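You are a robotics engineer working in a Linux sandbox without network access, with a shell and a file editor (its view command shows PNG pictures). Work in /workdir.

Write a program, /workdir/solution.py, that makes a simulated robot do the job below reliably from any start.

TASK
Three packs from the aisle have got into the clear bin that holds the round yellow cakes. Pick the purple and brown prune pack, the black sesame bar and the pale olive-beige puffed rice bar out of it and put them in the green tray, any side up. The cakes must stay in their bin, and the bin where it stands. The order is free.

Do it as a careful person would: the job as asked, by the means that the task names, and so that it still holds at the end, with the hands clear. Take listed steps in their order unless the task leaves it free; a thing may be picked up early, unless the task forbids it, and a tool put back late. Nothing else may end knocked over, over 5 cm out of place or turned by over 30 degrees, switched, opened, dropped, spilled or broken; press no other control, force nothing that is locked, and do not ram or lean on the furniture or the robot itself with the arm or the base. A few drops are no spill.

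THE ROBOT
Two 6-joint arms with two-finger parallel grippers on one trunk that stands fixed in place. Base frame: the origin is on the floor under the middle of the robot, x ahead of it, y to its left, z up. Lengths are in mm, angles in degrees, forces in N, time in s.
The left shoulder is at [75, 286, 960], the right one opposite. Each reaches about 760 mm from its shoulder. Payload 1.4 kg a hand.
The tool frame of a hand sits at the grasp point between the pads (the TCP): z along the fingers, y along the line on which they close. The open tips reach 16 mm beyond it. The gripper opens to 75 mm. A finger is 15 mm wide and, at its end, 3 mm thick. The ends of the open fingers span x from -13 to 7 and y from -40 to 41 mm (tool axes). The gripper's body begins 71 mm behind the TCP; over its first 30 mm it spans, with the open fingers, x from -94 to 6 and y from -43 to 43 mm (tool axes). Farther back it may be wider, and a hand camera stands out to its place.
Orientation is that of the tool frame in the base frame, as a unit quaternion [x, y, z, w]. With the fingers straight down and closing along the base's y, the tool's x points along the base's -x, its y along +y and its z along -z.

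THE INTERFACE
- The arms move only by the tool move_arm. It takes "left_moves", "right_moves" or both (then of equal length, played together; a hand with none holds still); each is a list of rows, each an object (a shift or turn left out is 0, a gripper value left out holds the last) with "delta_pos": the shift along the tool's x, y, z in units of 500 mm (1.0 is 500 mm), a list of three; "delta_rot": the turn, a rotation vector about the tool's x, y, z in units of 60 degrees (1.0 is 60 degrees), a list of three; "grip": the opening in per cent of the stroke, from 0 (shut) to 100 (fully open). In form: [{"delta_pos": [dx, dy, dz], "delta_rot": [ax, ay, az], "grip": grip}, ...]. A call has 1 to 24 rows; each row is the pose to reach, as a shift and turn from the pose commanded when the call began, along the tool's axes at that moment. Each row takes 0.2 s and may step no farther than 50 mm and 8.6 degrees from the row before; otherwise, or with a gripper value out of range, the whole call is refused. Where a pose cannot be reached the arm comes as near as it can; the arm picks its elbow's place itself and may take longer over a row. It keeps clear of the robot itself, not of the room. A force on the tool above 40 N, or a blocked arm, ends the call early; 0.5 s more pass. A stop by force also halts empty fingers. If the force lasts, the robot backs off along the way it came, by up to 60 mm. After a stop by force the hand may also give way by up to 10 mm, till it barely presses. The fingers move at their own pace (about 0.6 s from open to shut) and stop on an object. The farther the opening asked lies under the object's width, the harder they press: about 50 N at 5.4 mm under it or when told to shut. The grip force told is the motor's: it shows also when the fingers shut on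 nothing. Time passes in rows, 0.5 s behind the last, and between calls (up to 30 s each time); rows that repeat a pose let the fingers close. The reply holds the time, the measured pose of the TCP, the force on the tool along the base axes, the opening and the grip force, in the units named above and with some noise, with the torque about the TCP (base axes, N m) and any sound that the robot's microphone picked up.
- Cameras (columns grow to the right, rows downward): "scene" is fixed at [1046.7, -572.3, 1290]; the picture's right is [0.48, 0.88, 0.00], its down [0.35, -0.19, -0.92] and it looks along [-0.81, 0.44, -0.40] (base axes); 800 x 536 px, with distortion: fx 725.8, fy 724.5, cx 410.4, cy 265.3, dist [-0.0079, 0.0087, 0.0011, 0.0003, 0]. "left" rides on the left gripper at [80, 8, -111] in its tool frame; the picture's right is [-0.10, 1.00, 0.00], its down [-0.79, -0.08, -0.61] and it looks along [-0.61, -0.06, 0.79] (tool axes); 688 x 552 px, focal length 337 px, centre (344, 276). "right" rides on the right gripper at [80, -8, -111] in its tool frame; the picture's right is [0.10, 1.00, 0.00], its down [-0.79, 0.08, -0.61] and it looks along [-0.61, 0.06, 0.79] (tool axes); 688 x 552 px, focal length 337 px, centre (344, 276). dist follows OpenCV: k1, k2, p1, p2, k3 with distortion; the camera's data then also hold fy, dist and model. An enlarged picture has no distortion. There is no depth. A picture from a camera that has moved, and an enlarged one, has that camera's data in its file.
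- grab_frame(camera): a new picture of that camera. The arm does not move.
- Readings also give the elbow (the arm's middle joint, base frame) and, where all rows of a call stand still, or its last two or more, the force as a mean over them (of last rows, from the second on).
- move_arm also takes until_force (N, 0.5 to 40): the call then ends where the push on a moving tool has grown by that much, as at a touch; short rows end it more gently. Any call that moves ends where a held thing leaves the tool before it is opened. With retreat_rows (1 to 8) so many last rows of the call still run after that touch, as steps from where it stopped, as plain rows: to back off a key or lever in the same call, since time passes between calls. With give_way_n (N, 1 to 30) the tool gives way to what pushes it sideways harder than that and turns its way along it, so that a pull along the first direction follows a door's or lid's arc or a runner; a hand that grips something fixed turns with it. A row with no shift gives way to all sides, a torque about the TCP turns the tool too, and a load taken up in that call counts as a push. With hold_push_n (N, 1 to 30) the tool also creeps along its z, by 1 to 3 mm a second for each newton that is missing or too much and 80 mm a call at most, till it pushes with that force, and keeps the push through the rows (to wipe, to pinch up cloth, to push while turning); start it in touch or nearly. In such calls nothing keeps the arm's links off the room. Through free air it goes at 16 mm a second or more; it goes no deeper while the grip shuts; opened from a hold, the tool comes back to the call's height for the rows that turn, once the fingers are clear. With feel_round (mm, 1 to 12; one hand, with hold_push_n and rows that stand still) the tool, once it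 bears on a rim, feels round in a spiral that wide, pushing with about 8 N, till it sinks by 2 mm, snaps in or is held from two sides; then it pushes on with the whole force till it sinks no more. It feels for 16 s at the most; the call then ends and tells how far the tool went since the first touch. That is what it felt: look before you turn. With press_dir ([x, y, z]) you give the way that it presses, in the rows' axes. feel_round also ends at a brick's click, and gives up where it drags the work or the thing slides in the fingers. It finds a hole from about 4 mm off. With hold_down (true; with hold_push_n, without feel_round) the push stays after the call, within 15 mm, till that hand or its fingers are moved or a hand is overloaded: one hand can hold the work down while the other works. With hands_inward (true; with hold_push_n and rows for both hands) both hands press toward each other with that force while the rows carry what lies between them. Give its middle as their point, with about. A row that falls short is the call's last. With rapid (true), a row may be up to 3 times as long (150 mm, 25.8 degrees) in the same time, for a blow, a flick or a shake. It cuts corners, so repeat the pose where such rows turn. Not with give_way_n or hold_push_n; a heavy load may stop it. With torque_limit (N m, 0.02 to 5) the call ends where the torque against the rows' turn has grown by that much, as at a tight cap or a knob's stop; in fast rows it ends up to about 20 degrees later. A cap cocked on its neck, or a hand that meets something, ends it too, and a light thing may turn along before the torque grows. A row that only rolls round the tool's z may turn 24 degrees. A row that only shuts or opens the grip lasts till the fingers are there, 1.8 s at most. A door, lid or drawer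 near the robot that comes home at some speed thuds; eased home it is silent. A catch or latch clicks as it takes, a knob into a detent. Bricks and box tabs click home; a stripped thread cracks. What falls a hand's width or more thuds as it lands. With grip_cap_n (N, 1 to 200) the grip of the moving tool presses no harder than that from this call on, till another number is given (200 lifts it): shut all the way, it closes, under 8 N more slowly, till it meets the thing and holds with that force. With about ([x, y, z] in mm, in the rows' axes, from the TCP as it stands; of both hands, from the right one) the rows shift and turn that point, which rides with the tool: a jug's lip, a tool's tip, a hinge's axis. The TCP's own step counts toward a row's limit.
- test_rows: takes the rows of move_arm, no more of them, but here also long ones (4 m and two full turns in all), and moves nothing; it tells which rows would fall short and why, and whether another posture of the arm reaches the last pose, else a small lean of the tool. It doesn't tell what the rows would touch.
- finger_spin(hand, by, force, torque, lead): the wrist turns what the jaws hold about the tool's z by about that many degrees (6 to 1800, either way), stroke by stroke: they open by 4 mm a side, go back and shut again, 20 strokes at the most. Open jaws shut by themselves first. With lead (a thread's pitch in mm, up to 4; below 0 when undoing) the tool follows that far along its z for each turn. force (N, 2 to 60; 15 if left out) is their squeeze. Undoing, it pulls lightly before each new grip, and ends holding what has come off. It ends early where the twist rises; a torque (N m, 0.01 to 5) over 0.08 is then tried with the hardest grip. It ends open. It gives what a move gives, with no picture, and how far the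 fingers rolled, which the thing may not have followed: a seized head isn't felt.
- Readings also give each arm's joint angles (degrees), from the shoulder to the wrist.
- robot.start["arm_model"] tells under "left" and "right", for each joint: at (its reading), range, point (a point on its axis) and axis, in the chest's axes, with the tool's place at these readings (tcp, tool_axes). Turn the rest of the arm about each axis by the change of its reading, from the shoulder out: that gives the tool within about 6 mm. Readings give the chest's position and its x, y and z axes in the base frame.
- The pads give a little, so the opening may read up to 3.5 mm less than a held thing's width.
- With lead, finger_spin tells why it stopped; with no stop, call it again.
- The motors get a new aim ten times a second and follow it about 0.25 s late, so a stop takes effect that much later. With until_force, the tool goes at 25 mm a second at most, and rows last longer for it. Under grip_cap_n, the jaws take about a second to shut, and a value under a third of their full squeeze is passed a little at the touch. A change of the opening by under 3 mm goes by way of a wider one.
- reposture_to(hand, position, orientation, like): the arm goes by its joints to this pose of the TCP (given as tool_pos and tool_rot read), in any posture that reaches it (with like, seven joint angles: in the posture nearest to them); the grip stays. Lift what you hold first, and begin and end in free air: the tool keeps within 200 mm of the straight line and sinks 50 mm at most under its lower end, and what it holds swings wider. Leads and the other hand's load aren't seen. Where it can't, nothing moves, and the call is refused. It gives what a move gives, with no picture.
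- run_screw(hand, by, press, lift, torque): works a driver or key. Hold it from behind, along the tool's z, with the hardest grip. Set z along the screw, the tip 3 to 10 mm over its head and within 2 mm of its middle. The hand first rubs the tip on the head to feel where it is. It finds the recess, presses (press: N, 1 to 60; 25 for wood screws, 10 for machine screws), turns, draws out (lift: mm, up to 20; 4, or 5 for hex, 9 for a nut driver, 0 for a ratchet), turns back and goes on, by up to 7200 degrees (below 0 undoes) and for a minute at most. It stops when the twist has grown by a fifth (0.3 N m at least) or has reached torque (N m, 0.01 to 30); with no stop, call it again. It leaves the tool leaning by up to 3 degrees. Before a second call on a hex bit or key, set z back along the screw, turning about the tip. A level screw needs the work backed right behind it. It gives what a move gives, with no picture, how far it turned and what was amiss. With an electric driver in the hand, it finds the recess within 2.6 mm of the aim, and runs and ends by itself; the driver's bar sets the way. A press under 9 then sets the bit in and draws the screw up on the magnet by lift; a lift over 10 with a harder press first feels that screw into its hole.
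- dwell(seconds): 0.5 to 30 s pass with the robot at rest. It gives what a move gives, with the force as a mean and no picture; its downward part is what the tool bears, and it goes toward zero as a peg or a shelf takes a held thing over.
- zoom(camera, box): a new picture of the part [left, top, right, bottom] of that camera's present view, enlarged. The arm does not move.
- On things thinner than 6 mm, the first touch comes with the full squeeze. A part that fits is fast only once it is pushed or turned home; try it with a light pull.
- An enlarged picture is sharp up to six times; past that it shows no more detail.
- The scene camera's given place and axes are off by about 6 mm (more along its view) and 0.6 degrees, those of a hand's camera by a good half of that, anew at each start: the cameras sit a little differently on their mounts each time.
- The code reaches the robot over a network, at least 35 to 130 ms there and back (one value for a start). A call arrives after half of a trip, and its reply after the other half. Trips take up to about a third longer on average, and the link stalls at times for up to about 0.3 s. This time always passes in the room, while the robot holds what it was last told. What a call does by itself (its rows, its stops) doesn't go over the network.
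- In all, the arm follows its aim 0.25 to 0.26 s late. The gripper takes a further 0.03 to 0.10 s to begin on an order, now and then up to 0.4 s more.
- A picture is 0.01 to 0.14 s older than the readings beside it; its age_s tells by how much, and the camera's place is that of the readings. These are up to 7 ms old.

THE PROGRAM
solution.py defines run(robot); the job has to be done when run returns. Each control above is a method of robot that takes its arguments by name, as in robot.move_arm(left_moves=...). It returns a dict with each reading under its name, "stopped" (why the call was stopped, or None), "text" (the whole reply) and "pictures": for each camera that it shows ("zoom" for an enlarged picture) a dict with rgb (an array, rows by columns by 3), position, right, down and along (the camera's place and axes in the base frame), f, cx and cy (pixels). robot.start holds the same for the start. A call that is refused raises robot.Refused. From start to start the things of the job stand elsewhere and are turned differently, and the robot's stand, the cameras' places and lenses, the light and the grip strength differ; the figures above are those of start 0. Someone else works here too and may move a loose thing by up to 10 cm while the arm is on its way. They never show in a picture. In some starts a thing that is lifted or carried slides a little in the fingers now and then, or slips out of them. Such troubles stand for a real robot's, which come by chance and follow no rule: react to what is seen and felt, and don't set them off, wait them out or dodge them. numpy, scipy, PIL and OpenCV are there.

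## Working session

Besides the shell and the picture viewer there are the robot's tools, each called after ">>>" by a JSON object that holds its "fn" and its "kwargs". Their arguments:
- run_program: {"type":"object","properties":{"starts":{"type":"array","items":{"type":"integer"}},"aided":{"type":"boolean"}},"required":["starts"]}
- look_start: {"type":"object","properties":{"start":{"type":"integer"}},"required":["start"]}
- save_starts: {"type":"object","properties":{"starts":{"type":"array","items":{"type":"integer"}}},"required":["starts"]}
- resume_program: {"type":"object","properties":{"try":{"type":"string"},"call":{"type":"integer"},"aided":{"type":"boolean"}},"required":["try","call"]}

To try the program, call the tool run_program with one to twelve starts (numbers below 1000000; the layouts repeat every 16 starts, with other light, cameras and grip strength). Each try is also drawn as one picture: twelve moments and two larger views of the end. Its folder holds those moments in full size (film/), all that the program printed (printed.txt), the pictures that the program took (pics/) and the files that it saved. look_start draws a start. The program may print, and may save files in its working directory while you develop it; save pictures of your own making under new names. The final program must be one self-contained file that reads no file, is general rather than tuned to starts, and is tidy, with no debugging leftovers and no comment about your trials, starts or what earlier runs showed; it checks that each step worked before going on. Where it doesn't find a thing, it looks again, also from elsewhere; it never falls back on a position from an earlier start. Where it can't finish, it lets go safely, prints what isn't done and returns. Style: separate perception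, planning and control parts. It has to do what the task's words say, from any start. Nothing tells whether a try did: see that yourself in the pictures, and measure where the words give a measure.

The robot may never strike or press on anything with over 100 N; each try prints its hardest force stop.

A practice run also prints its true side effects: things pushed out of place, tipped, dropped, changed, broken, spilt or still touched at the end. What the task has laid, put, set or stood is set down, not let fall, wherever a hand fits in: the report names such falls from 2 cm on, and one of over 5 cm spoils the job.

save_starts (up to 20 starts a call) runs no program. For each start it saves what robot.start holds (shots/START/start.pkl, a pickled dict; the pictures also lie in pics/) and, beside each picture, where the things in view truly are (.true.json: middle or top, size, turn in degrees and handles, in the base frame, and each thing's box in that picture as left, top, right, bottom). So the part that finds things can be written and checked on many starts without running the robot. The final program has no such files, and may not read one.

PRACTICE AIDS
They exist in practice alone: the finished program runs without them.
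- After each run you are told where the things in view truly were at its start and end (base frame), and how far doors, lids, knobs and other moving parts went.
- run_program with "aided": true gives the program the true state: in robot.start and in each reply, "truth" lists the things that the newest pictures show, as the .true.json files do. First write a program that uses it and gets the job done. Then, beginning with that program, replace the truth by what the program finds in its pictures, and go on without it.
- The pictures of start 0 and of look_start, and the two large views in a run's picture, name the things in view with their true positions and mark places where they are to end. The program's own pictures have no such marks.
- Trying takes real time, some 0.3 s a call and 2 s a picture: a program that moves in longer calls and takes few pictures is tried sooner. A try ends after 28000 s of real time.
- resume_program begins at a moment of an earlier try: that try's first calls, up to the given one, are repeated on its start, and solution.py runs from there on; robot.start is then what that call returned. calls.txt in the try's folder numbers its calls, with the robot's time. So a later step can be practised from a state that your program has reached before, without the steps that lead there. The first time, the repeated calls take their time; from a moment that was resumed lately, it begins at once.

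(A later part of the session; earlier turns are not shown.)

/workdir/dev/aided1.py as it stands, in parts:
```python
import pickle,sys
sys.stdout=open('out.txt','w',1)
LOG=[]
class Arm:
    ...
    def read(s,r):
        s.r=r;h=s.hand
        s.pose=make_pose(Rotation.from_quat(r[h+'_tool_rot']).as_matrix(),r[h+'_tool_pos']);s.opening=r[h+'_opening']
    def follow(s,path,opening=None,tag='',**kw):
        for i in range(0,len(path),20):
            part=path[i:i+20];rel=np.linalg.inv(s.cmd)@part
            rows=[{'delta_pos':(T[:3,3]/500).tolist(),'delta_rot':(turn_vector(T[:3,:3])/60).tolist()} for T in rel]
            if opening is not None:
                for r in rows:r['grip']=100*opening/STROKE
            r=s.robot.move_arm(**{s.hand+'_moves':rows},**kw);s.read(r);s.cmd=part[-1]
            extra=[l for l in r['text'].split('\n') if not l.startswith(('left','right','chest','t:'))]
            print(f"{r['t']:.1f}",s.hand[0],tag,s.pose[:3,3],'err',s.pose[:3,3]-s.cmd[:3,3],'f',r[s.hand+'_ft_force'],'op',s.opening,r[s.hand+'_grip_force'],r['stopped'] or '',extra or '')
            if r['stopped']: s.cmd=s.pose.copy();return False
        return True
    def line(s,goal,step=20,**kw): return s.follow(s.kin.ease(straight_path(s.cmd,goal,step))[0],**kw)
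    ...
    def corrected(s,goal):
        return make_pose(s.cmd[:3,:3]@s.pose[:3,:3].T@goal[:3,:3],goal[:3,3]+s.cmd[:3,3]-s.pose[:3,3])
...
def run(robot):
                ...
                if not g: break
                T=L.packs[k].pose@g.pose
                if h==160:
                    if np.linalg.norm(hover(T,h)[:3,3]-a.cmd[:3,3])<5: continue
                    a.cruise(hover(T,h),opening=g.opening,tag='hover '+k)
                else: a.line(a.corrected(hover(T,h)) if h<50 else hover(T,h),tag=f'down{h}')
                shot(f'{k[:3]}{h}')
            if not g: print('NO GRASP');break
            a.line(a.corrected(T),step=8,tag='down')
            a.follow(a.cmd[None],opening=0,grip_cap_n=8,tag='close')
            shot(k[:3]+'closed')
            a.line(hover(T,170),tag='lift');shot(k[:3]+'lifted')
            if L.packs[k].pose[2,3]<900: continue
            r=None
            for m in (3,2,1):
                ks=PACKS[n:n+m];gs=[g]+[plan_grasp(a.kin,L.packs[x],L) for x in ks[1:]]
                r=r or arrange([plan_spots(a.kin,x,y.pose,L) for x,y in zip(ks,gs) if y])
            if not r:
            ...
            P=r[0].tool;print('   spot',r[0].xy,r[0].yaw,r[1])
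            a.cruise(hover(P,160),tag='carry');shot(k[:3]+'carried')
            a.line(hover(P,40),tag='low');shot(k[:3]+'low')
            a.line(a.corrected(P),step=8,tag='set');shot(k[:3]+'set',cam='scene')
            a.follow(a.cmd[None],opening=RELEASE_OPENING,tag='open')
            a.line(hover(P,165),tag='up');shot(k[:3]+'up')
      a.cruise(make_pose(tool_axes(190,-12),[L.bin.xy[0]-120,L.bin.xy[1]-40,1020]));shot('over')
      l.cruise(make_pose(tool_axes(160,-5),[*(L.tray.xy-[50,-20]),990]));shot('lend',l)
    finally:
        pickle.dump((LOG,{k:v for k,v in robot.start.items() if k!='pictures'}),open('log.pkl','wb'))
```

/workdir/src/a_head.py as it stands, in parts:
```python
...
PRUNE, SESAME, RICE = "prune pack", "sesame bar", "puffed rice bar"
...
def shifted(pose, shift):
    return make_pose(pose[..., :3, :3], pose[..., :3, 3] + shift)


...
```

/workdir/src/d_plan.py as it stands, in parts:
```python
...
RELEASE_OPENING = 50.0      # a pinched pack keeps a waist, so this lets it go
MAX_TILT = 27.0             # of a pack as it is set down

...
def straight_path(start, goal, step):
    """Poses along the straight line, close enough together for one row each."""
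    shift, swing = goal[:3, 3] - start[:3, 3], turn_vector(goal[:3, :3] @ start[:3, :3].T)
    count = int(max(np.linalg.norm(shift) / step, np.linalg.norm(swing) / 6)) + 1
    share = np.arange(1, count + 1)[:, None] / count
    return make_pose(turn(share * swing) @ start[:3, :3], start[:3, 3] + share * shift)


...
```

View /tmp/m.jpg

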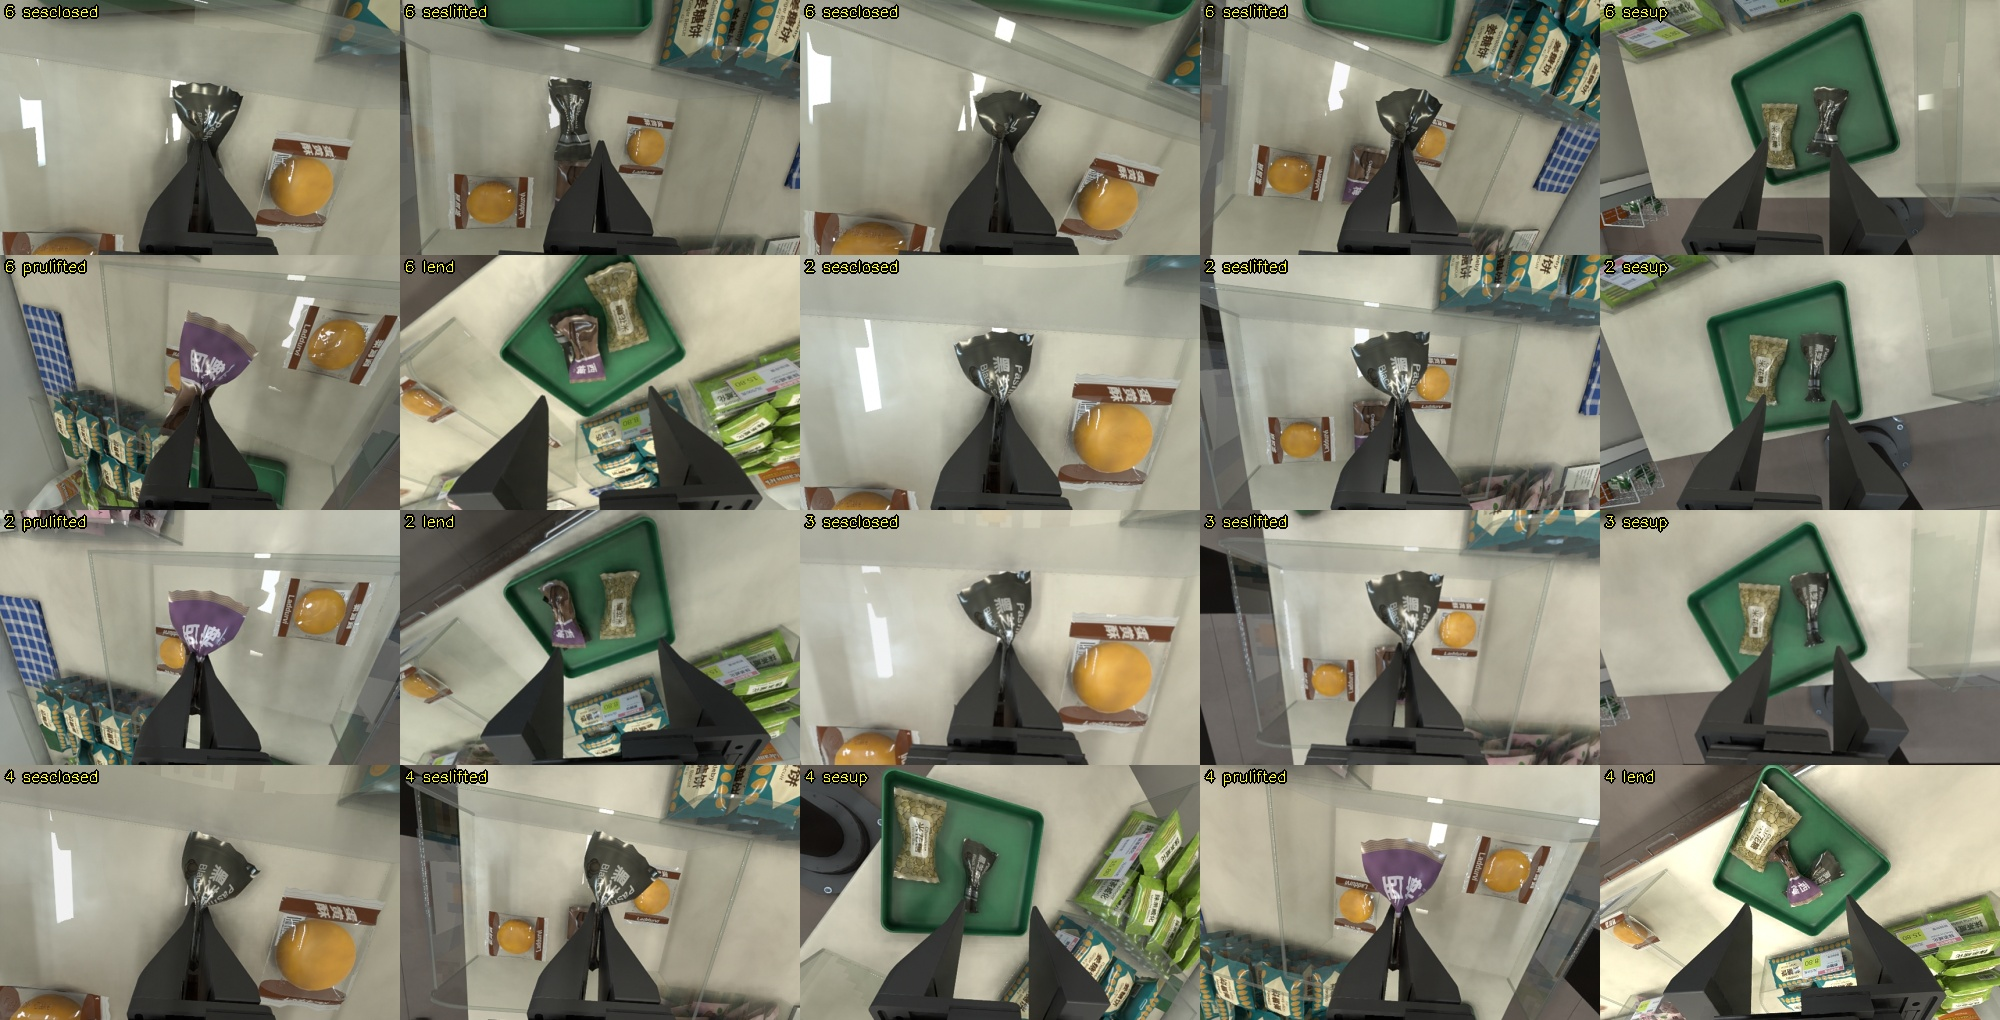

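```bash
cd /workdir; python3 - <<'E'
s=open('dev/aided1.py').read()
s=s.replace("a.follow(a.cmd[None],opening=0,grip_cap_n=8,tag='close')","a.follow(a.cmd[None],opening=24 if k==RICE else 20,tag='close')")
s=s.replace("""        for i in range(0,len(path),20):""","""        path=np.concatenate([straight_path(x,y,45) for x,y in zip([s.cmd,*path],path)])
        for i in range(0,len(path),20):""")
s=s.replace("a.line(a.corrected(T),step=8,tag='down')","a.line(a.corrected(shifted(T,[0,0,-3])),step=8,tag='down')")
s=s.replace("sys.stdout=open('out.txt','w',1)\n","sys.stdout=sys.stderr=open('out.txt','w',1)\n")
s=s.replace("    finally:\n","      robot.zoom(camera='scene',box=[0,0,40,30])\n    finally:\n")
open('dev/aided1.py','w').write(s)
s=open('src/d_plan.py').read()
s=s.replace("np.linalg.norm(swing) / 6","np.linalg.norm(swing) / 8").replace("MAX_TILT = 27.0","MAX_TILT = 33.0")
open('src/d_plan.py','w').write(s)
E
cat src/a_head.py src/c_kin.py src/d_plan.py dev/aided1.py > solution.py
```

```text
(no output)
```

>>> {"fn": "run_program", "kwargs": {"starts": [5,7,8,9,10,11,12,13], "aided": true}}

```text
start 5: the program ran to its end; ended at 131 s after 98 calls; force stops 0; side effects: none; picture: runs/007_start5/film.png
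truly, at the start (base frame, mm): prune pack middle [515.0, -160.0, 815.0], turned -90.0 degrees; returns tray middle [437.0, 153.0, 815.0], turned -165.0 degrees; sesame bar middle [519.0, -56.0, 814.0], turned -90.0 degrees; puffed rice bar middle [415.0, -65.0, 818.0], turned -90.0 degrees; egg yolk cake bin middle [499.0, -110.0, 862.0], turned -90.0 degrees; ginger biscuit pack middle [656.0, 189.0, 878.0], turned -88.0 degrees; egg cake pack middle [410.0, -170.0, 819.0], turned 0.0 degrees; ginger biscuit pack middle [639.0, 84.0, 834.0], turned -91.0 degrees; ginger biscuit pack middle [641.0, 190.0, 833.0], turned -91.0 degrees; bayberry sachet middle [640.0, -412.0, 849.0], turned 173.0 degrees; matcha wafer pack middle [640.0, 325.0, 831.0], turned -89.0 degrees; egg cake pack middle [610.0, -80.0, 819.0], turned -90.0 degrees; ginger biscuit pack middle [685.0, 83.0, 834.0], turned -91.0 degrees; ginger biscuit pack middle [704.0, 82.0, 880.0], turned -91.0 degrees; top left bench drawer middle [536.0, 200.0, 657.0], slid to 0.0 (shut 0.0, open 400.0); bayberry sachet middle [653.0, -417.0, 825.0], turned -91.0 degrees
truly, at the end (base frame, mm): prune pack middle [509.0, -168.0, 819.0]; returns tray middle [437.0, 153.0, 815.0], turned -165.0 degrees; sesame bar middle [512.0, -76.0, 814.0]; puffed rice bar middle [376.0, 165.0, 818.0]; egg cake pack middle [409.0, -170.0, 819.0], turned 0.0 degrees; egg yolk cake bin middle [498.0, -110.0, 862.0], turned -90.0 degrees; ginger biscuit pack middle [656.0, 189.0, 878.0], turned -88.0 degrees; ginger biscuit pack middle [641.0, 190.0, 833.0], turned -91.0 degrees; ginger biscuit pack middle [639.0, 84.0, 834.0], turned -91.0 degrees; egg cake pack middle [610.0, -80.0, 819.0], turned -90.0 degrees;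 matcha wafer pack middle [640.0, 325.0, 831.0], turned -89.0 degrees; ginger biscuit pack middle [689.0, 189.0, 836.0], turned -91.0 degrees; ginger biscuit pack middle [685.0, 83.0, 834.0], turned -91.0 degrees; ginger biscuit pack middle [704.0, 82.0, 880.0], turned -91.0 degrees; bayberry sachet middle [666.0, -301.0, 880.0], turned 61.0 degrees; bayberry sachet middle [689.0, -284.0, 897.0], turned -92.0 degrees
truly, parts that move: top left bench drawer slides from 0 (shut) to 400 (open) mm: 0 at the start, 0 to 0 on the way, 0 at the end

start 7: the program ran to its end; ended at 119 s after 85 calls; force stops 0; side effects: none; picture: runs/007_start7/film.png
truly, at the start (base frame, mm): prune pack middle [565.0, -210.0, 815.0], turned -90.0 degrees; returns tray middle [499.0, 125.0, 815.0], turned 126.0 degrees; sesame bar middle [569.0, -106.0, 814.0], turned -90.0 degrees; puffed rice bar middle [465.0, -115.0, 818.0], turned -90.0 degrees; egg cake pack middle [460.0, -220.0, 819.0], turned 0.0 degrees; egg yolk cake bin middle [549.0, -160.0, 862.0], turned -90.0 degrees; matcha wafer pack middle [690.0, 275.0, 831.0], turned -89.0 degrees; matcha wafer pack middle [685.0, 381.0, 830.0], turned -89.0 degrees; matcha wafer pack middle [706.0, 374.0, 869.0], turned -96.0 degrees; egg cake pack middle [660.0, -130.0, 819.0], turned -90.0 degrees
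truly, at the end (base frame, mm): prune pack middle [491.0, 91.0, 830.0]; returns tray middle [499.0, 124.0, 815.0], turned 126.0 degrees; sesame bar middle [489.0, 81.0, 813.0]; puffed rice bar middle [549.0, 134.0, 818.0]; egg cake pack middle [460.0, -220.0, 819.0], turned 0.0 degrees; egg yolk cake bin middle [549.0, -160.0, 862.0], turned -90.0 degrees; ginger biscuit pack middle [706.0, 139.0, 878.0], turned -88.0 degrees; ginger biscuit pack middle [691.0, 140.0, 833.0], turned -91.0 degrees; ginger biscuit pack middle [689.0, 34.0, 834.0], turned -91.0 degrees; egg cake pack middle [660.0, -130.0, 819.0], turned -90.0 degrees; matcha wafer pack middle [690.0, 275.0, 831.0], turned -89.0 degrees; ginger biscuit pack middle [739.0, 139.0, 836.0], turned -91.0 degrees; ginger biscuit pack middle [754.0, 32.0, 880.0], turned -91.0 degrees; ginger biscuit pack middle [735.0, 33.0, 834.0], turned -91.0 degrees; matcha wafer pack middle [724.0, 274.0, 831.0], turned -89.0 degrees; bayberry sachet middle [716.0, -351.0, 880.0], turned 61.0 degrees
truly, parts that move: top left bench drawer slides from 0 (shut) to 400 (open) mm: 0 at the start, 0 to 0 on the way, 0 at the end

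start 8: the program ran to its end; ended at 176 s after 131 calls; force stops 0; side effects: none; picture: runs/007_start8/film.png
truly, at the start (base frame, mm): prune pack middle [565.0, -210.0, 815.0], turned -90.0 degrees; returns tray middle [475.0, 82.0, 815.0], turned 170.0 degrees; sesame bar middle [569.0, -106.0, 814.0], turned -90.0 degrees; puffed rice bar middle [465.0, -115.0, 818.0], turned -90.0 degrees; egg cake pack middle [460.0, -220.0, 819.0], turned 0.0 degrees; egg yolk cake bin middle [549.0, -160.0, 862.0], turned -90.0 degrees; egg cake pack middle [660.0, -130.0, 819.0], turned -90.0 degrees; bayberry sachet middle [716.0, -351.0, 880.0], turned 61.0 degrees
truly, at the end (base frame, mm): prune pack middle [520.0, 115.0, 815.0]; returns tray middle [473.0, 74.0, 815.0], turned 170.0 degrees; sesame bar middle [496.0, 51.0, 813.0]; puffed rice bar middle [407.0, 64.0, 817.0]; egg cake pack middle [460.0, -220.0, 819.0], turned 0.0 degrees; egg yolk cake bin middle [549.0, -160.0, 862.0], turned -90.0 degrees; egg cake pack middle [660.0, -130.0, 819.0], turned -90.0 degrees; ginger biscuit pack middle [706.0, 139.0, 878.0], turned -88.0 degrees; ginger biscuit pack middle [691.0, 140.0, 833.0], turned -91.0 degrees; ginger biscuit pack middle [689.0, 34.0, 834.0], turned -91.0 degrees; bayberry sachet middle [716.0, -351.0, 880.0], turned 61.0 degrees; bayberry sachet middle [739.0, -334.0, 897.0], turned -92.0 degrees; ginger biscuit pack middle [735.0, 33.0, 834.0], turned -91.0 degrees; ginger biscuit pack middle [754.0, 32.0, 880.0], turned -91.0 degrees; matcha wafer pack middle [690.0, 275.0, 831.0], turned -89.0 degrees; bayberry sachet middle [713.0, -366.0, 846.0], turned -149.0 degrees
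truly, parts that move: top left bench drawer slides from 0 (shut) to 400 (open) mm: 0 at the start, 0 to 0 on the way, 0 at the end

start 9: the program ran to its end; ended at 111 s after 85 calls; force stops 0; side effects: none; picture: runs/007_start9/film.png
truly, at the start (base frame, mm): prune pack middle [565.0, -210.0, 815.0], turned -90.0 degrees; returns tray middle [483.0, 108.0, 815.0], turned 170.0 degrees; sesame bar middle [569.0, -106.0, 814.0], turned -90.0 degrees; puffed rice bar middle [465.0, -115.0, 818.0], turned -90.0 degrees; egg cake pack middle [460.0, -220.0, 819.0], turned 0.0 degrees; egg yolk cake bin middle [549.0, -160.0, 862.0], turned -90.0 degrees; egg cake pack middle [660.0, -130.0, 819.0], turned -90.0 degrees; matcha wafer pack middle [690.0, 275.0, 831.0], turned -89.0 degrees; matcha wafer pack middle [685.0, 381.0, 830.0], turned -89.0 degrees; matcha wafer pack middle [706.0, 374.0, 869.0], turned -96.0 degrees; bayberry sachet middle [716.0, -351.0, 880.0], turned 61.0 degrees
truly, at the end (base frame, mm): prune pack middle [428.0, 127.0, 814.0]; returns tray middle [482.0, 101.0, 815.0], turned 170.0 degrees; sesame bar middle [503.0, 60.0, 814.0]; puffed rice bar middle [528.0, 136.0, 818.0]; egg cake pack middle [460.0, -220.0, 819.0], turned 0.0 degrees; egg yolk cake bin middle [549.0, -160.0, 862.0], turned -90.0 degrees; ginger biscuit pack middle [706.0, 139.0, 878.0], turned -88.0 degrees; ginger biscuit pack middle [691.0, 140.0, 833.0], turned -91.0 degrees; egg cake pack middle [660.0, -130.0, 819.0], turned -90.0 degrees; ginger biscuit pack middle [689.0, 34.0, 834.0], turned -91.0 degrees; matcha wafer pack middle [690.0, 275.0, 831.0], turned -89.0 degrees; ginger biscuit pack middle [739.0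, 139.0, 836.0], turned -91.0 degrees; bayberry sachet middle [716.0, -351.0, 880.0], turned 61.0 degrees; ginger biscuit pack middle [735.0, 33.0, 834.0], turned -91.0 degrees; ginger biscuit pack middle [754.0, 32.0, 880.0], turned -91.0 degrees; bayberry sachet middle [739.0, -334.0, 897.0], turned -92.0 degrees
truly, parts that move: top left bench drawer slides from 0 (shut) to 400 (open) mm: 0 at the start, 0 to 0 on the way, 0 at the end

start 10: the program ran to its end; ended at 118 s after 90 calls; force stops 0; side effects: sesame bar was let fall 5 cm into its place; picture: runs/007_start10/film.png
truly, at the start (base frame, mm): prune pack middle [565.0, -160.0, 815.0], turned -90.0 degrees; returns tray middle [470.0, 124.0, 815.0], turned 93.0 degrees; sesame bar middle [569.0, -56.0, 814.0], turned -90.0 degrees; puffed rice bar middle [465.0, -65.0, 818.0], turned -90.0 degrees; egg cake pack middle [460.0, -170.0, 819.0], turned 0.0 degrees; egg yolk cake bin middle [549.0, -110.0, 862.0], turned -90.0 degrees; egg cake pack middle [660.0, -80.0, 819.0], turned -90.0 degrees
truly, at the end (base frame, mm): prune pack middle [443.0, 164.0, 814.0]; returns tray middle [466.0, 129.0, 815.0], turned 91.0 degrees; sesame bar middle [568.0, -42.0, 813.0]; puffed rice bar middle [421.0, 75.0, 820.0]; egg cake pack middle [462.0, -147.0, 819.0], turned 1.0 degrees; egg yolk cake bin middle [550.0, -85.0, 862.0], turned -89.0 degrees; egg cake pack middle [660.0, -52.0, 819.0], turned -89.0 degrees; ginger biscuit pack middle [706.0, 189.0, 878.0], turned -88.0 degrees; ginger biscuit pack middle [691.0, 191.0, 833.0], turned -91.0 degrees; ginger biscuit pack middle [689.0, 84.0, 834.0], turned -91.0 degrees; bayberry sachet middle [716.0,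 -301.0, 880.0], turned 61.0 degrees; ginger biscuit pack middle [739.0, 189.0, 836.0], turned -91.0 degrees; matcha wafer pack middle [690.0, 325.0, 831.0], turned -89.0 degrees; ginger biscuit pack middle [735.0, 83.0, 834.0], turned -91.0 degrees; ginger biscuit pack middle [754.0, 82.0, 880.0], turned -91.0 degrees; bayberry sachet middle [739.0, -284.0, 897.0], turned -92.0 degrees
truly, parts that move: top left bench drawer slides from 0 (shut) to 400 (open) mm: 0 at the start, 0 to 0 on the way, 0 at the end

start 11: the program ran to its end; ended at 149 s after 107 calls; force stops 1, the hardest at 40 N; side effects: none; picture: runs/007_start11/film.png
truly, at the start (base frame, mm): prune pack middle [515.0, -160.0, 815.0], turned -90.0 degrees; returns tray middle [435.0, 196.0, 815.0], turned 119.0 degrees; sesame bar middle [519.0, -56.0, 814.0], turned -90.0 degrees; puffed rice bar middle [415.0, -65.0, 818.0], turned -90.0 degrees; egg yolk cake bin middle [499.0, -110.0, 862.0], turned -90.0 degrees; egg cake pack middle [410.0, -170.0, 819.0], turned 0.0 degrees; bayberry sachet middle [640.0, -412.0, 849.0], turned 173.0 degrees; ginger biscuit pack middle [639.0, 84.0, 834.0], turned -91.0 degrees; ginger biscuit pack middle [656.0, 189.0, 878.0], turned -88.0 degrees; bayberry sachet middle [653.0, -417.0, 825.0], turned -91.0 degrees; ginger biscuit pack middle [641.0, 190.0, 833.0], turned -91.0 degrees
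truly, at the end (base frame, mm): prune pack middle [401.0, 150.0, 825.0]; returns tray middle [441.0, 185.0, 815.0], turned 119.0 degrees; sesame bar middle [421.0, 202.0, 812.0]; puffed rice bar middle [442.0, 122.0, 819.0]; egg cake pack middle [408.0, -171.0, 819.0], turned 0.0 degrees; egg yolk cake bin middle [496.0, -111.0, 862.0], turned -90.0 degrees; ginger biscuit pack middle [656.0, 189.0, 878.0], turned -88.0 degrees; ginger biscuit pack middle [641.0, 190.0, 833.0], turned -91.0 degrees; egg cake pack middle [608.0, -81.0, 819.0], turned -90.0 degrees; ginger biscuit pack middle [639.0, 84.0, 834.0], turned -91.0 degrees; matcha wafer pack middle [640.0, 325.0, 831.0], turned -89.0 degrees; matcha wafer pack middle [674.0, 324.0, 831.0], turned -89.0 degrees; bayberry sachet middle [666.0, -301.0, 880.0], turned 61.0 degrees; bayberry sachet middle [689.0, -284.0, 897.0], turned -92.0 degrees; ginger biscuit pack middle [685.0, 83.0, 834.0], turned -91.0 degrees; ginger biscuit pack middle [704.0, 82.0, 880.0], turned -91.0 degrees
truly, parts that move: top left bench drawer slides from 0 (shut) to 400 (open) mm: 0 at the start, 0 to 0 on the way, 0 at the end

start 12: the program ran to its end; ended at 92 s after 72 calls; force stops 0; side effects: prune was dropped, not set down; prune pack was let fall 8 cm into its place; picture: runs/007_start12/film.png
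truly, at the start (base frame, mm): prune pack middle [565.0, -210.0, 815.0], turned -90.0 degrees; returns tray middle [482.0, 157.0, 815.0], turned -55.0 degrees; sesame bar middle [569.0, -106.0, 814.0], turned -90.0 degrees; puffed rice bar middle [465.0, -115.0, 818.0], turned -90.0 degrees; egg cake pack middle [460.0, -220.0, 819.0], turned 0.0 degrees; egg yolk cake bin middle [549.0, -160.0, 862.0], turned -90.0 degrees
truly, at the end (base frame, mm): prune pack middle [560.0, -79.0, 816.0]; returns tray middle [486.0, 165.0, 815.0], turned -54.0 degrees; sesame bar middle [516.0, 193.0, 814.0]; puffed rice bar middle [433.0, 156.0, 816.0]; egg cake pack middle [460.0, -220.0, 819.0], turned 0.0 degrees; egg yolk cake bin middle [549.0, -160.0, 862.0], turned -90.0 degrees; ginger biscuit pack middle [706.0, 139.0, 878.0], turned -88.0 degrees; ginger biscuit pack middle [691.0, 140.0, 833.0], turned -91.0 degrees; egg cake pack middle [660.0, -130.0, 819.0], turned -90.0 degrees; matcha wafer pack middle [690.0, 275.0, 831.0], turned -89.0 degrees; ginger biscuit pack middle [689.0, 34.0, 834.0], turned -91.0 degrees; matcha wafer pack middle [724.0, 274.0, 831.0], turned -89.0 degrees; bayberry sachet middle [716.0, -351.0, 880.0], turned 61.0 degrees; matcha wafer pack middle [706.0, 374.0, 869.0], turned -96.0 degrees; bayberry sachet middle [739.0, -334.0, 897.0], turned -92.0 degrees; matcha wafer pack middle [755.0, 283.0, 870.0], turned -61.0 degrees
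truly, parts that move: top left bench drawer slides from 0 (shut) to 400 (open) mm: 0 at the start, 0 to 0 on the way, 0 at the end

start 13: the program ran to its end; ended at 132 s after 87 calls; force stops 0; side effects: none; picture: runs/007_start13/film.png
truly, at the start (base frame, mm): prune pack middle [515.0, -210.0, 815.0], turned -90.0 degrees; returns tray middle [449.0, 204.0, 815.0], turned 7.0 degrees; sesame bar middle [519.0, -106.0, 814.0], turned -90.0 degrees; puffed rice bar middle [415.0, -115.0, 818.0], turned -90.0 degrees; egg cake pack middle [410.0, -220.0, 819.0], turned 0.0 degrees; egg yolk cake bin middle [499.0, -160.0, 862.0], turned -90.0 degrees; ginger biscuit pack middle [639.0, 34.0, 834.0], turned -91.0 degrees; ginger biscuit pack middle [656.0, 139.0, 878.0], turned -88.0 degrees; ginger biscuit pack middle [641.0, 140.0, 833.0], turned -91.0 degrees; bayberry sachet middle [640.0, -462.0, 849.0], turned 173.0 degrees
truly, at the end (base frame, mm): prune pack middle [416.0, 154.0, 828.0]; returns tray middle [452.0, 199.0, 815.0], turned 8.0 degrees; sesame bar middle [433.0, 143.0, 813.0]; puffed rice bar middle [433.0, 228.0, 817.0]; egg cake pack middle [408.0, -220.0, 819.0], turned 0.0 degrees; egg yolk cake bin middle [496.0, -160.0, 862.0], turned -90.0 degrees; ginger biscuit pack middle [656.0, 139.0, 878.0], turned -88.0 degrees; matcha wafer pack middle [640.0, 275.0, 831.0], turned -89.0 degrees; ginger biscuit pack middle [641.0, 140.0, 833.0], turned -91.0 degrees; egg cake pack middle [608.0, -130.0, 819.0], turned -90.0 degrees; matcha wafer pack middle [674.0, 274.0, 831.0], turned -89.0 degrees; matcha wafer pack middle [656.0, 374.0, 869.0], turned -96.0 degrees; matcha wafer pack middle [635.0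, 381.0, 830.0], turned -89.0 degrees; matcha wafer pack middle [705.0, 283.0, 870.0], turned -61.0 degrees; ginger biscuit pack middle [689.0, 139.0, 836.0], turned -91.0 degrees; ginger biscuit pack middle [639.0, 34.0, 834.0], turned -91.0 degrees
truly, parts that move: top left bench drawer slides from 0 (shut) to 400 (open) mm: 0 at the start, 0 to 0 on the way, 0 at the end
```

```bash
cd /workdir; for r in runs/007*; do echo == $r; grep -E ' down |lift |NO|MOVED tray|stopped|Error' $r/out.txt | sed -E 's/err \[[^]]*\]//' | cut -c1-130; done | head -90
```

```text
== runs/007_start10
15.9 r down [468.2 -68.5 830.3]  f [-0.9, -2.1, 4.9] op 69.2 0.2  
20.4 r lift [472.7 -94.8 988.5]  f [0.9, -0.1, -0.2] op 23.7 1.8  
   MOVED tray [470. 124. 815.] 93 -> [465.0, 123.0, 815.0] 92
50.8 r down [575.4 -60.1 831.4]  f [-11.1, -3.3, 3.7] op 74.9 0.1  
54.6 r lift [569.3 -86.1 987.3]  f [11.0, 2.1, 3.4] op 20.4 0.1  
69.3 r down [582.8 -72.7 861.4]  f [-10.1, -9.7, 16.8] op 62.5 0.0  
73.1 r lift [564.4 -95.4 989.4]  f [0.4, 1.2, -1.3] op 19.8 0.0  
81.0 r down [578.8 -61.9 858.3]  f [2.0, -6.9, 19.8] op 75.0 0.0  
   MOVED tray [465. 123. 815.] 92 -> [466.0, 129.0, 815.0] 91
85.0 r lift [564.4 -83.2 983.1]  f [0.4, -0.1, -1.7] op 20.1 0.0  
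93.2 r down [ 563.7 -137.5  829.6]  f [-0.4, 0.8, 1.0] op 74.9 0.0  
97.5 r lift [ 551.6 -131.1  994.9]  f [-7.1, -3.5, -3.6] op 19.5 1.1  
== runs/007_start11
16.6 r down [416.  -68.7 827.6]  f [-0.3, -1.8, 3.9] op 68.8 0.1  
21.0 r lift [421.4 -95.8 990.6]  f [0.9, 0.7, -2.2] op 23.2 1.5  
51.5 r down [518.7 -60.5 826. ]  f [-2.8, -1.1, 3.8] op 74.2 0.1  
56.2 r lift [527.4 -83.7 991.7]  f [-3.0, 0.7, -4.0] op 19.8 0.0  
63.4 r down [510.1 -60.7 825.4]  f [2.3, 0.4, 4.1] op 74.9 0.1  
68.6 r lift [517.3 -83.4 987.5]  f [11.7, 3.2, 3.0] op 18.1 1.8  
   MOVED tray [435. 195. 815.] 118 -> [436.0, 186.0, 815.0] 119
99.2 r down [461.1 -77.6 833.4]  f [2.8, 1.6, 0.4] op 62.6 0.1 stopped in row 5 (right hand): the force on the tool passed its lim
102.8 r lift [ 440.5 -107.   988.3]  f [-5.7, -1.4, -4.2] op 19.9 0.8  ['stops so far: 1, the hardest at 40 N']
   MOVED tray [436. 186. 815.] 119 -> [439.0, 189.0, 815.0] 119
   MOVED tray [439. 189. 815.] 119 -> [441.0, 185.0, 815.0] 119
124.0 r down [ 523.9 -153.   826. ]  f [2.9, 3.1, 3.6] op 74.6 0.2  ['stops so far: 1, the hardest at 40 N']
127.5 r lift [ 514.1 -134.7  982. ]  f [-5.3, -3.9, -4.7] op 20.3 1.4  ['stops so far: 1, the hardest at 40 N']
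NO ROOM
== runs/007_start12
16.8 r down [ 466.5 -119.   829.8]  f [1.8, -1.9, 4.6] op 69.0 0.0  
21.3 r lift [ 472.3 -145.1  987.8]  f [-3.9, 0.1, -3.0] op 24.0 1.5  
40.4 r down [ 569.5 -113.8  829. ]  f [2.7, -1.4, 5.7] op 74.7 0.1  
45.1 r lift [ 568.5 -136.3  990.4]  f [-8.2, 0.1, -3.6] op 20.5 0.8  
   MOVED tray [482. 157. 815.] -55 -> [490.0, 169.0, 815.0] -53
69.7 r down [ 557.2 -165.4  825.3]  f [-1.5, 0.1, 1.8] op 75.2 0.1  
74.6 r lift [ 541.7 -169.4  979.6]  f [8.8, 2.4, 2.5] op 20.4 0.2  
NO ROOM
   MOVED tray [487. 169. 815.] -53 -> [486.0, 165.0, 815.0] -54
NO GRASP
== runs/007_start13
16.8 r down [ 417.6 -121.1  829.1]  f [-1.2, -0.6, 4.5] op 68.9 0.1  
21.1 r lift [ 424.1 -146.4  993.6]  f [2.2, 0.3, 0.6] op 22.5 2.2  
   MOVED tray [452. 204. 815.] 7 -> [450.0, 194.0, 815.0] 9
57.9 r down [ 521.2 -113.2  827.3]  f [-5.9, -2.0, 3.3] op 75.1 0.0  
61.9 r lift [ 528.4 -136.   992.1]  f [-2.8, 0.8, -3.7] op 19.7 1.4  
   MOVED tray [451. 194. 815.] 9 -> [452.0, 199.0, 815.0] 8
89.6 r down [ 511.1 -207.9  823.9]  f [6.5, 3.8, 4.8] op 75.0 0.0  
94.4 r lift [ 513.7 -181.8  987.9]  f [6.3, 2.7, 2.0] op 19.9 0.2  
101.4 r down [ 516.5 -207.9  824.6]  f [-3.5, -1.0, 3.4] op 74.8 0.1  
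109.9 r lift [ 513.4 -186.   988.8]  f [0.0, -1.6, -1.0] op 20.4 1.4  
NO ROOM
== runs/007_start5
17.8 r down [416.9 -67.9 828.2]  f [1.1, -0.9, 4.3] op 68.9 0.1  
22.1 r lift [422.1 -94.9 990.7]  f [-1.4, 0.0, -2.1] op 24.3 2.4  
25.9 r carry [410.5 -63.5 997.6]  f [-4.1, -2.0, -0.8] op 24.3 2.5 stopped in row 8 (right hand): the held thing left the tool; th
54.1 r down [521.6 -58.9 825.5]  f [-7.9, -1.8, 3.2] op 74.8 0.0  
58.9 r lift [519.4 -86.2 988.4]  f [-3.2, 0.8, -3.2] op 19.6 0.1  
66.8 r down [513.9 -64.3 825.6]  f [2.5, -0.5, 3.9] op 74.7 0.0  
71.6 r lift [510.7 -84.9 990.5]  f [-5.1, -0.3, -3.4] op 19.4 0.2  
79.2 r down [511.  -78.7 825.4]  f [-2.8, -0.8, 1.0] op 74.9 0.0  
84.0 r lift [508.5 -90.3 994.7]  f [-1.9, 0.1, -1.4] op 19.9 0.0  
97.7 r down [ 513.1 -168.1  825.1]  f [-10.8, -6.1, 0.4] op 75.1 0.1  
102.7 r lift [ 515.1 -144.7  994.3]  f [5.3, 2.2, 2.0] op 19.9 0.0  
108.8 r down [ 512.4 -165.7  836.6]  f [2.3, 2.3, 3.0] op 19.9 0.0  
112.5 r lift [ 512.7 -145.8  999.4]  f [10.4, 4.8, 4.4] op 19.9 0.1  
120.4 r down [ 511.4 -164.9  823.3]  f [-9.0, -4.9, 0.6] op 75.1 0.0  
125.5 r lift [ 513.1 -141.6  991.9]  f [5.9, 3.0, 1.9] op 20.2 0.1  
== runs/007_start7
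14.9 r down [ 465.8 -117.8  825.5]  f [-2.9, -1.3, 0.7] op 68.9 0.0  
19.2 r lift [ 471.6 -145.4  991.7]  f [-1.1, 0.4, -1.1] op 24.0 1.5  
51.7 r down [ 570.1 -109.3  823. ]  f [4.0, -0.4, 1.2] op 74.7 0.1  
56.0 r lift [ 568.4 -135.3  985.4]  f [-1.4, 0.5, -2.5] op 20.4 0.1  
63.4 r down [ 566.7 -112.   822.8]  f [2.3, -0.4, 1.6] op 75.0 0.1  
68.3 r lift [ 567.  -136.6  987. ]  f [11.6, 1.6, 2.5] op 20.3 0.8  
94.8 r down [ 563.2 -205.7  826.1]  f [-9.6, -3.4, 1.5] op 74.8 0.1  
99.9 r lift [ 554.5 -183.9  989.1]  f [6.9, 1.6, -0.1] op 20.5 0.4  
NO ROOM
== runs/007_start8
15.4 r down [ 465.4 -118.3  824.2]  f [-0.5, -1.0, 1.4] op 68.9 0.2  
16.8 r close [ 467.1 -118.7  825. ]  f [-0.2, -0.1, 0.8] op 26.9 1.5 stopped in row 1 (right hand): the held thing left the tool; 
19.4 r lift [ 470.5 -142.9  989.4]  f [-7.3, 0.5, -0.7] op 26.7 3.5  
   MOVED tray [475.  82. 815.] 170 -> [473.0, 74.0, 815.0] 170
50.1 r down [ 474.3 -119.   822.1]  f [-2.8, -1.1, 1.4] op 74.6 0.1  
52.3 r lift [ 474.6 -119.8  831. ]  f [-7.0, -0.9, -0.5] op 27.3 0.9 stopped in row 3 (right hand): the held thing left the tool; 
60.4 r down [ 473.3 -118.9  824.6]  f [-0.5, -0.7, 1.7] op 75.1 0.0  
65.0 r lift [ 482.3 -134.8  985.9]  f [-6.2, -1.2, -4.6] op 21.6 11.2  
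96.9 r down [ 568.4 -108.5  822.8]  f [-3.1, -0.5, 1.6] op 75.1 0.1  
102.5 r lift [ 568.7 -136.   981.8]  f [2.7, 0.1, 0.4] op 20.3 0.0  
109.7 r down [ 572.7 -114.   826.9]  f [-0.1, -1.0, 1.8] op 74.8 0.2  
117.7 r lift [ 567.8 -136.8  983.1]  f [12.5, 2.1, 3.3] op 20.2 0.4  
```

```bash
cd /workdir; python3 - <<'E'
import pickle,glob,numpy as np
for r in sorted(glob.glob('runs/00[567]*')):
    L,st=pickle.load(open(r+'/log.pkl','rb'))
    last={}
    out=[]
    for e in [dict(tag='start',truth=st['truth'])]+L:
        for o in e['truth']:
            n=o['name'][:3]
            if o['name']=='egg cake pack': n='cakeA' if abs(o['yaw'])<45 else 'cakeB'
            if n not in('pru','ses','puf','ret','egg','cakeA','cakeB'):continue
            c=np.array(o['centre'])
            if n in last and np.linalg.norm(c-last[n][0])>12 and (e['tag'][:3]!=n or e['tag'][3:] in('160','75','30')): out.append(f"{n} {last[n][1]}->{e['tag']} {(c-last[n][0]).astype(int)}")
            last[n]=(c,e['tag'])
    print(r,out)
E
grep -B6 -A3 '^99.2' runs/007_start11/out.txt | cut -c1-200
```

```text
runs/005_start1 ['ret sesset->sesup [9 8 0]', 'ses pruset->pruup [-13  -8   1]']
runs/006_start2 []
runs/006_start3 []
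runs/006_start4 ['ses pruset->pruup [ 5 15 -1]', 'puf pruset->pruup [ -4 -13  -1]']
runs/006_start6 []
runs/007_start10 ['puf ses30->sesclosed [-1 12 -1]', 'cakeB ses30->sesclosed [ 0 13  0]']
runs/007_start11 []
runs/007_start12 ['ret seslow->sesset [ 8 12  0]', 'puf seslow->sesset [ 8 10  0]', 'pru pru160->pru75 [-10  44   0]', 'pru pru75->pru30 [-5 21  0]']
runs/007_start13 []
runs/007_start5 []
runs/007_start7 []
runs/007_start8 []
runs/007_start9 []
   MOVED tray [435. 195. 815.] 118 -> [436.0, 186.0, 815.0] 119
   MOVED puffed rice bar [429. 124. 823.] 117 -> [431.0, 116.0, 823.0] 118
90.5 r hover sesame bar [409.3  11.  986.4] err [-0.3  0.7 -4.6] f [1.9, 2.3, -1.9] op 62.6 0.0  
93.5 r hover sesame bar [ 443.7 -107.2  984.9] err [ 0.9  0.3 -3.8] f [5.4, 1.4, 2.3] op 62.6 0.0  
95.7 r down75 [ 448.4 -100.4  910.4] err [ 1.9 -1.1  6.7] f [1.0, -0.9, 3.6] op 62.6 0.1  
97.2 r down30 [453.8 -83.6 860.4] err [ 2.3 -0.1  8.4] f [0.9, -0.8, 2.6] op 62.6 0.0  
99.2 r down [461.1 -77.6 833.4] err [ 5.5 -3.  16.1] f [2.8, 1.6, 0.4] op 62.6 0.1 stopped in row 5 (right hand): the force on the tool passed its limit at 40 N (the readings are from after the stop);
100.4 r close [461.2 -77.  833.4] err [0.1 0.6 0. ] f [1.5, 0.7, 0.9] op 19.9 1.2  ['stops so far: 1, the hardest at 40 N']
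   MOVED sesame bar [461. -68. 814.] -135 -> [470.0, -74.0, 814.0] -132
102.8 r lift [ 440.5 -107.   988.3] err [ -2.3   0.5 -10.4] f [-5.7, -1.4, -4.2] op 19.9 0.8  ['stops so far: 1, the hardest at 40 N']
```

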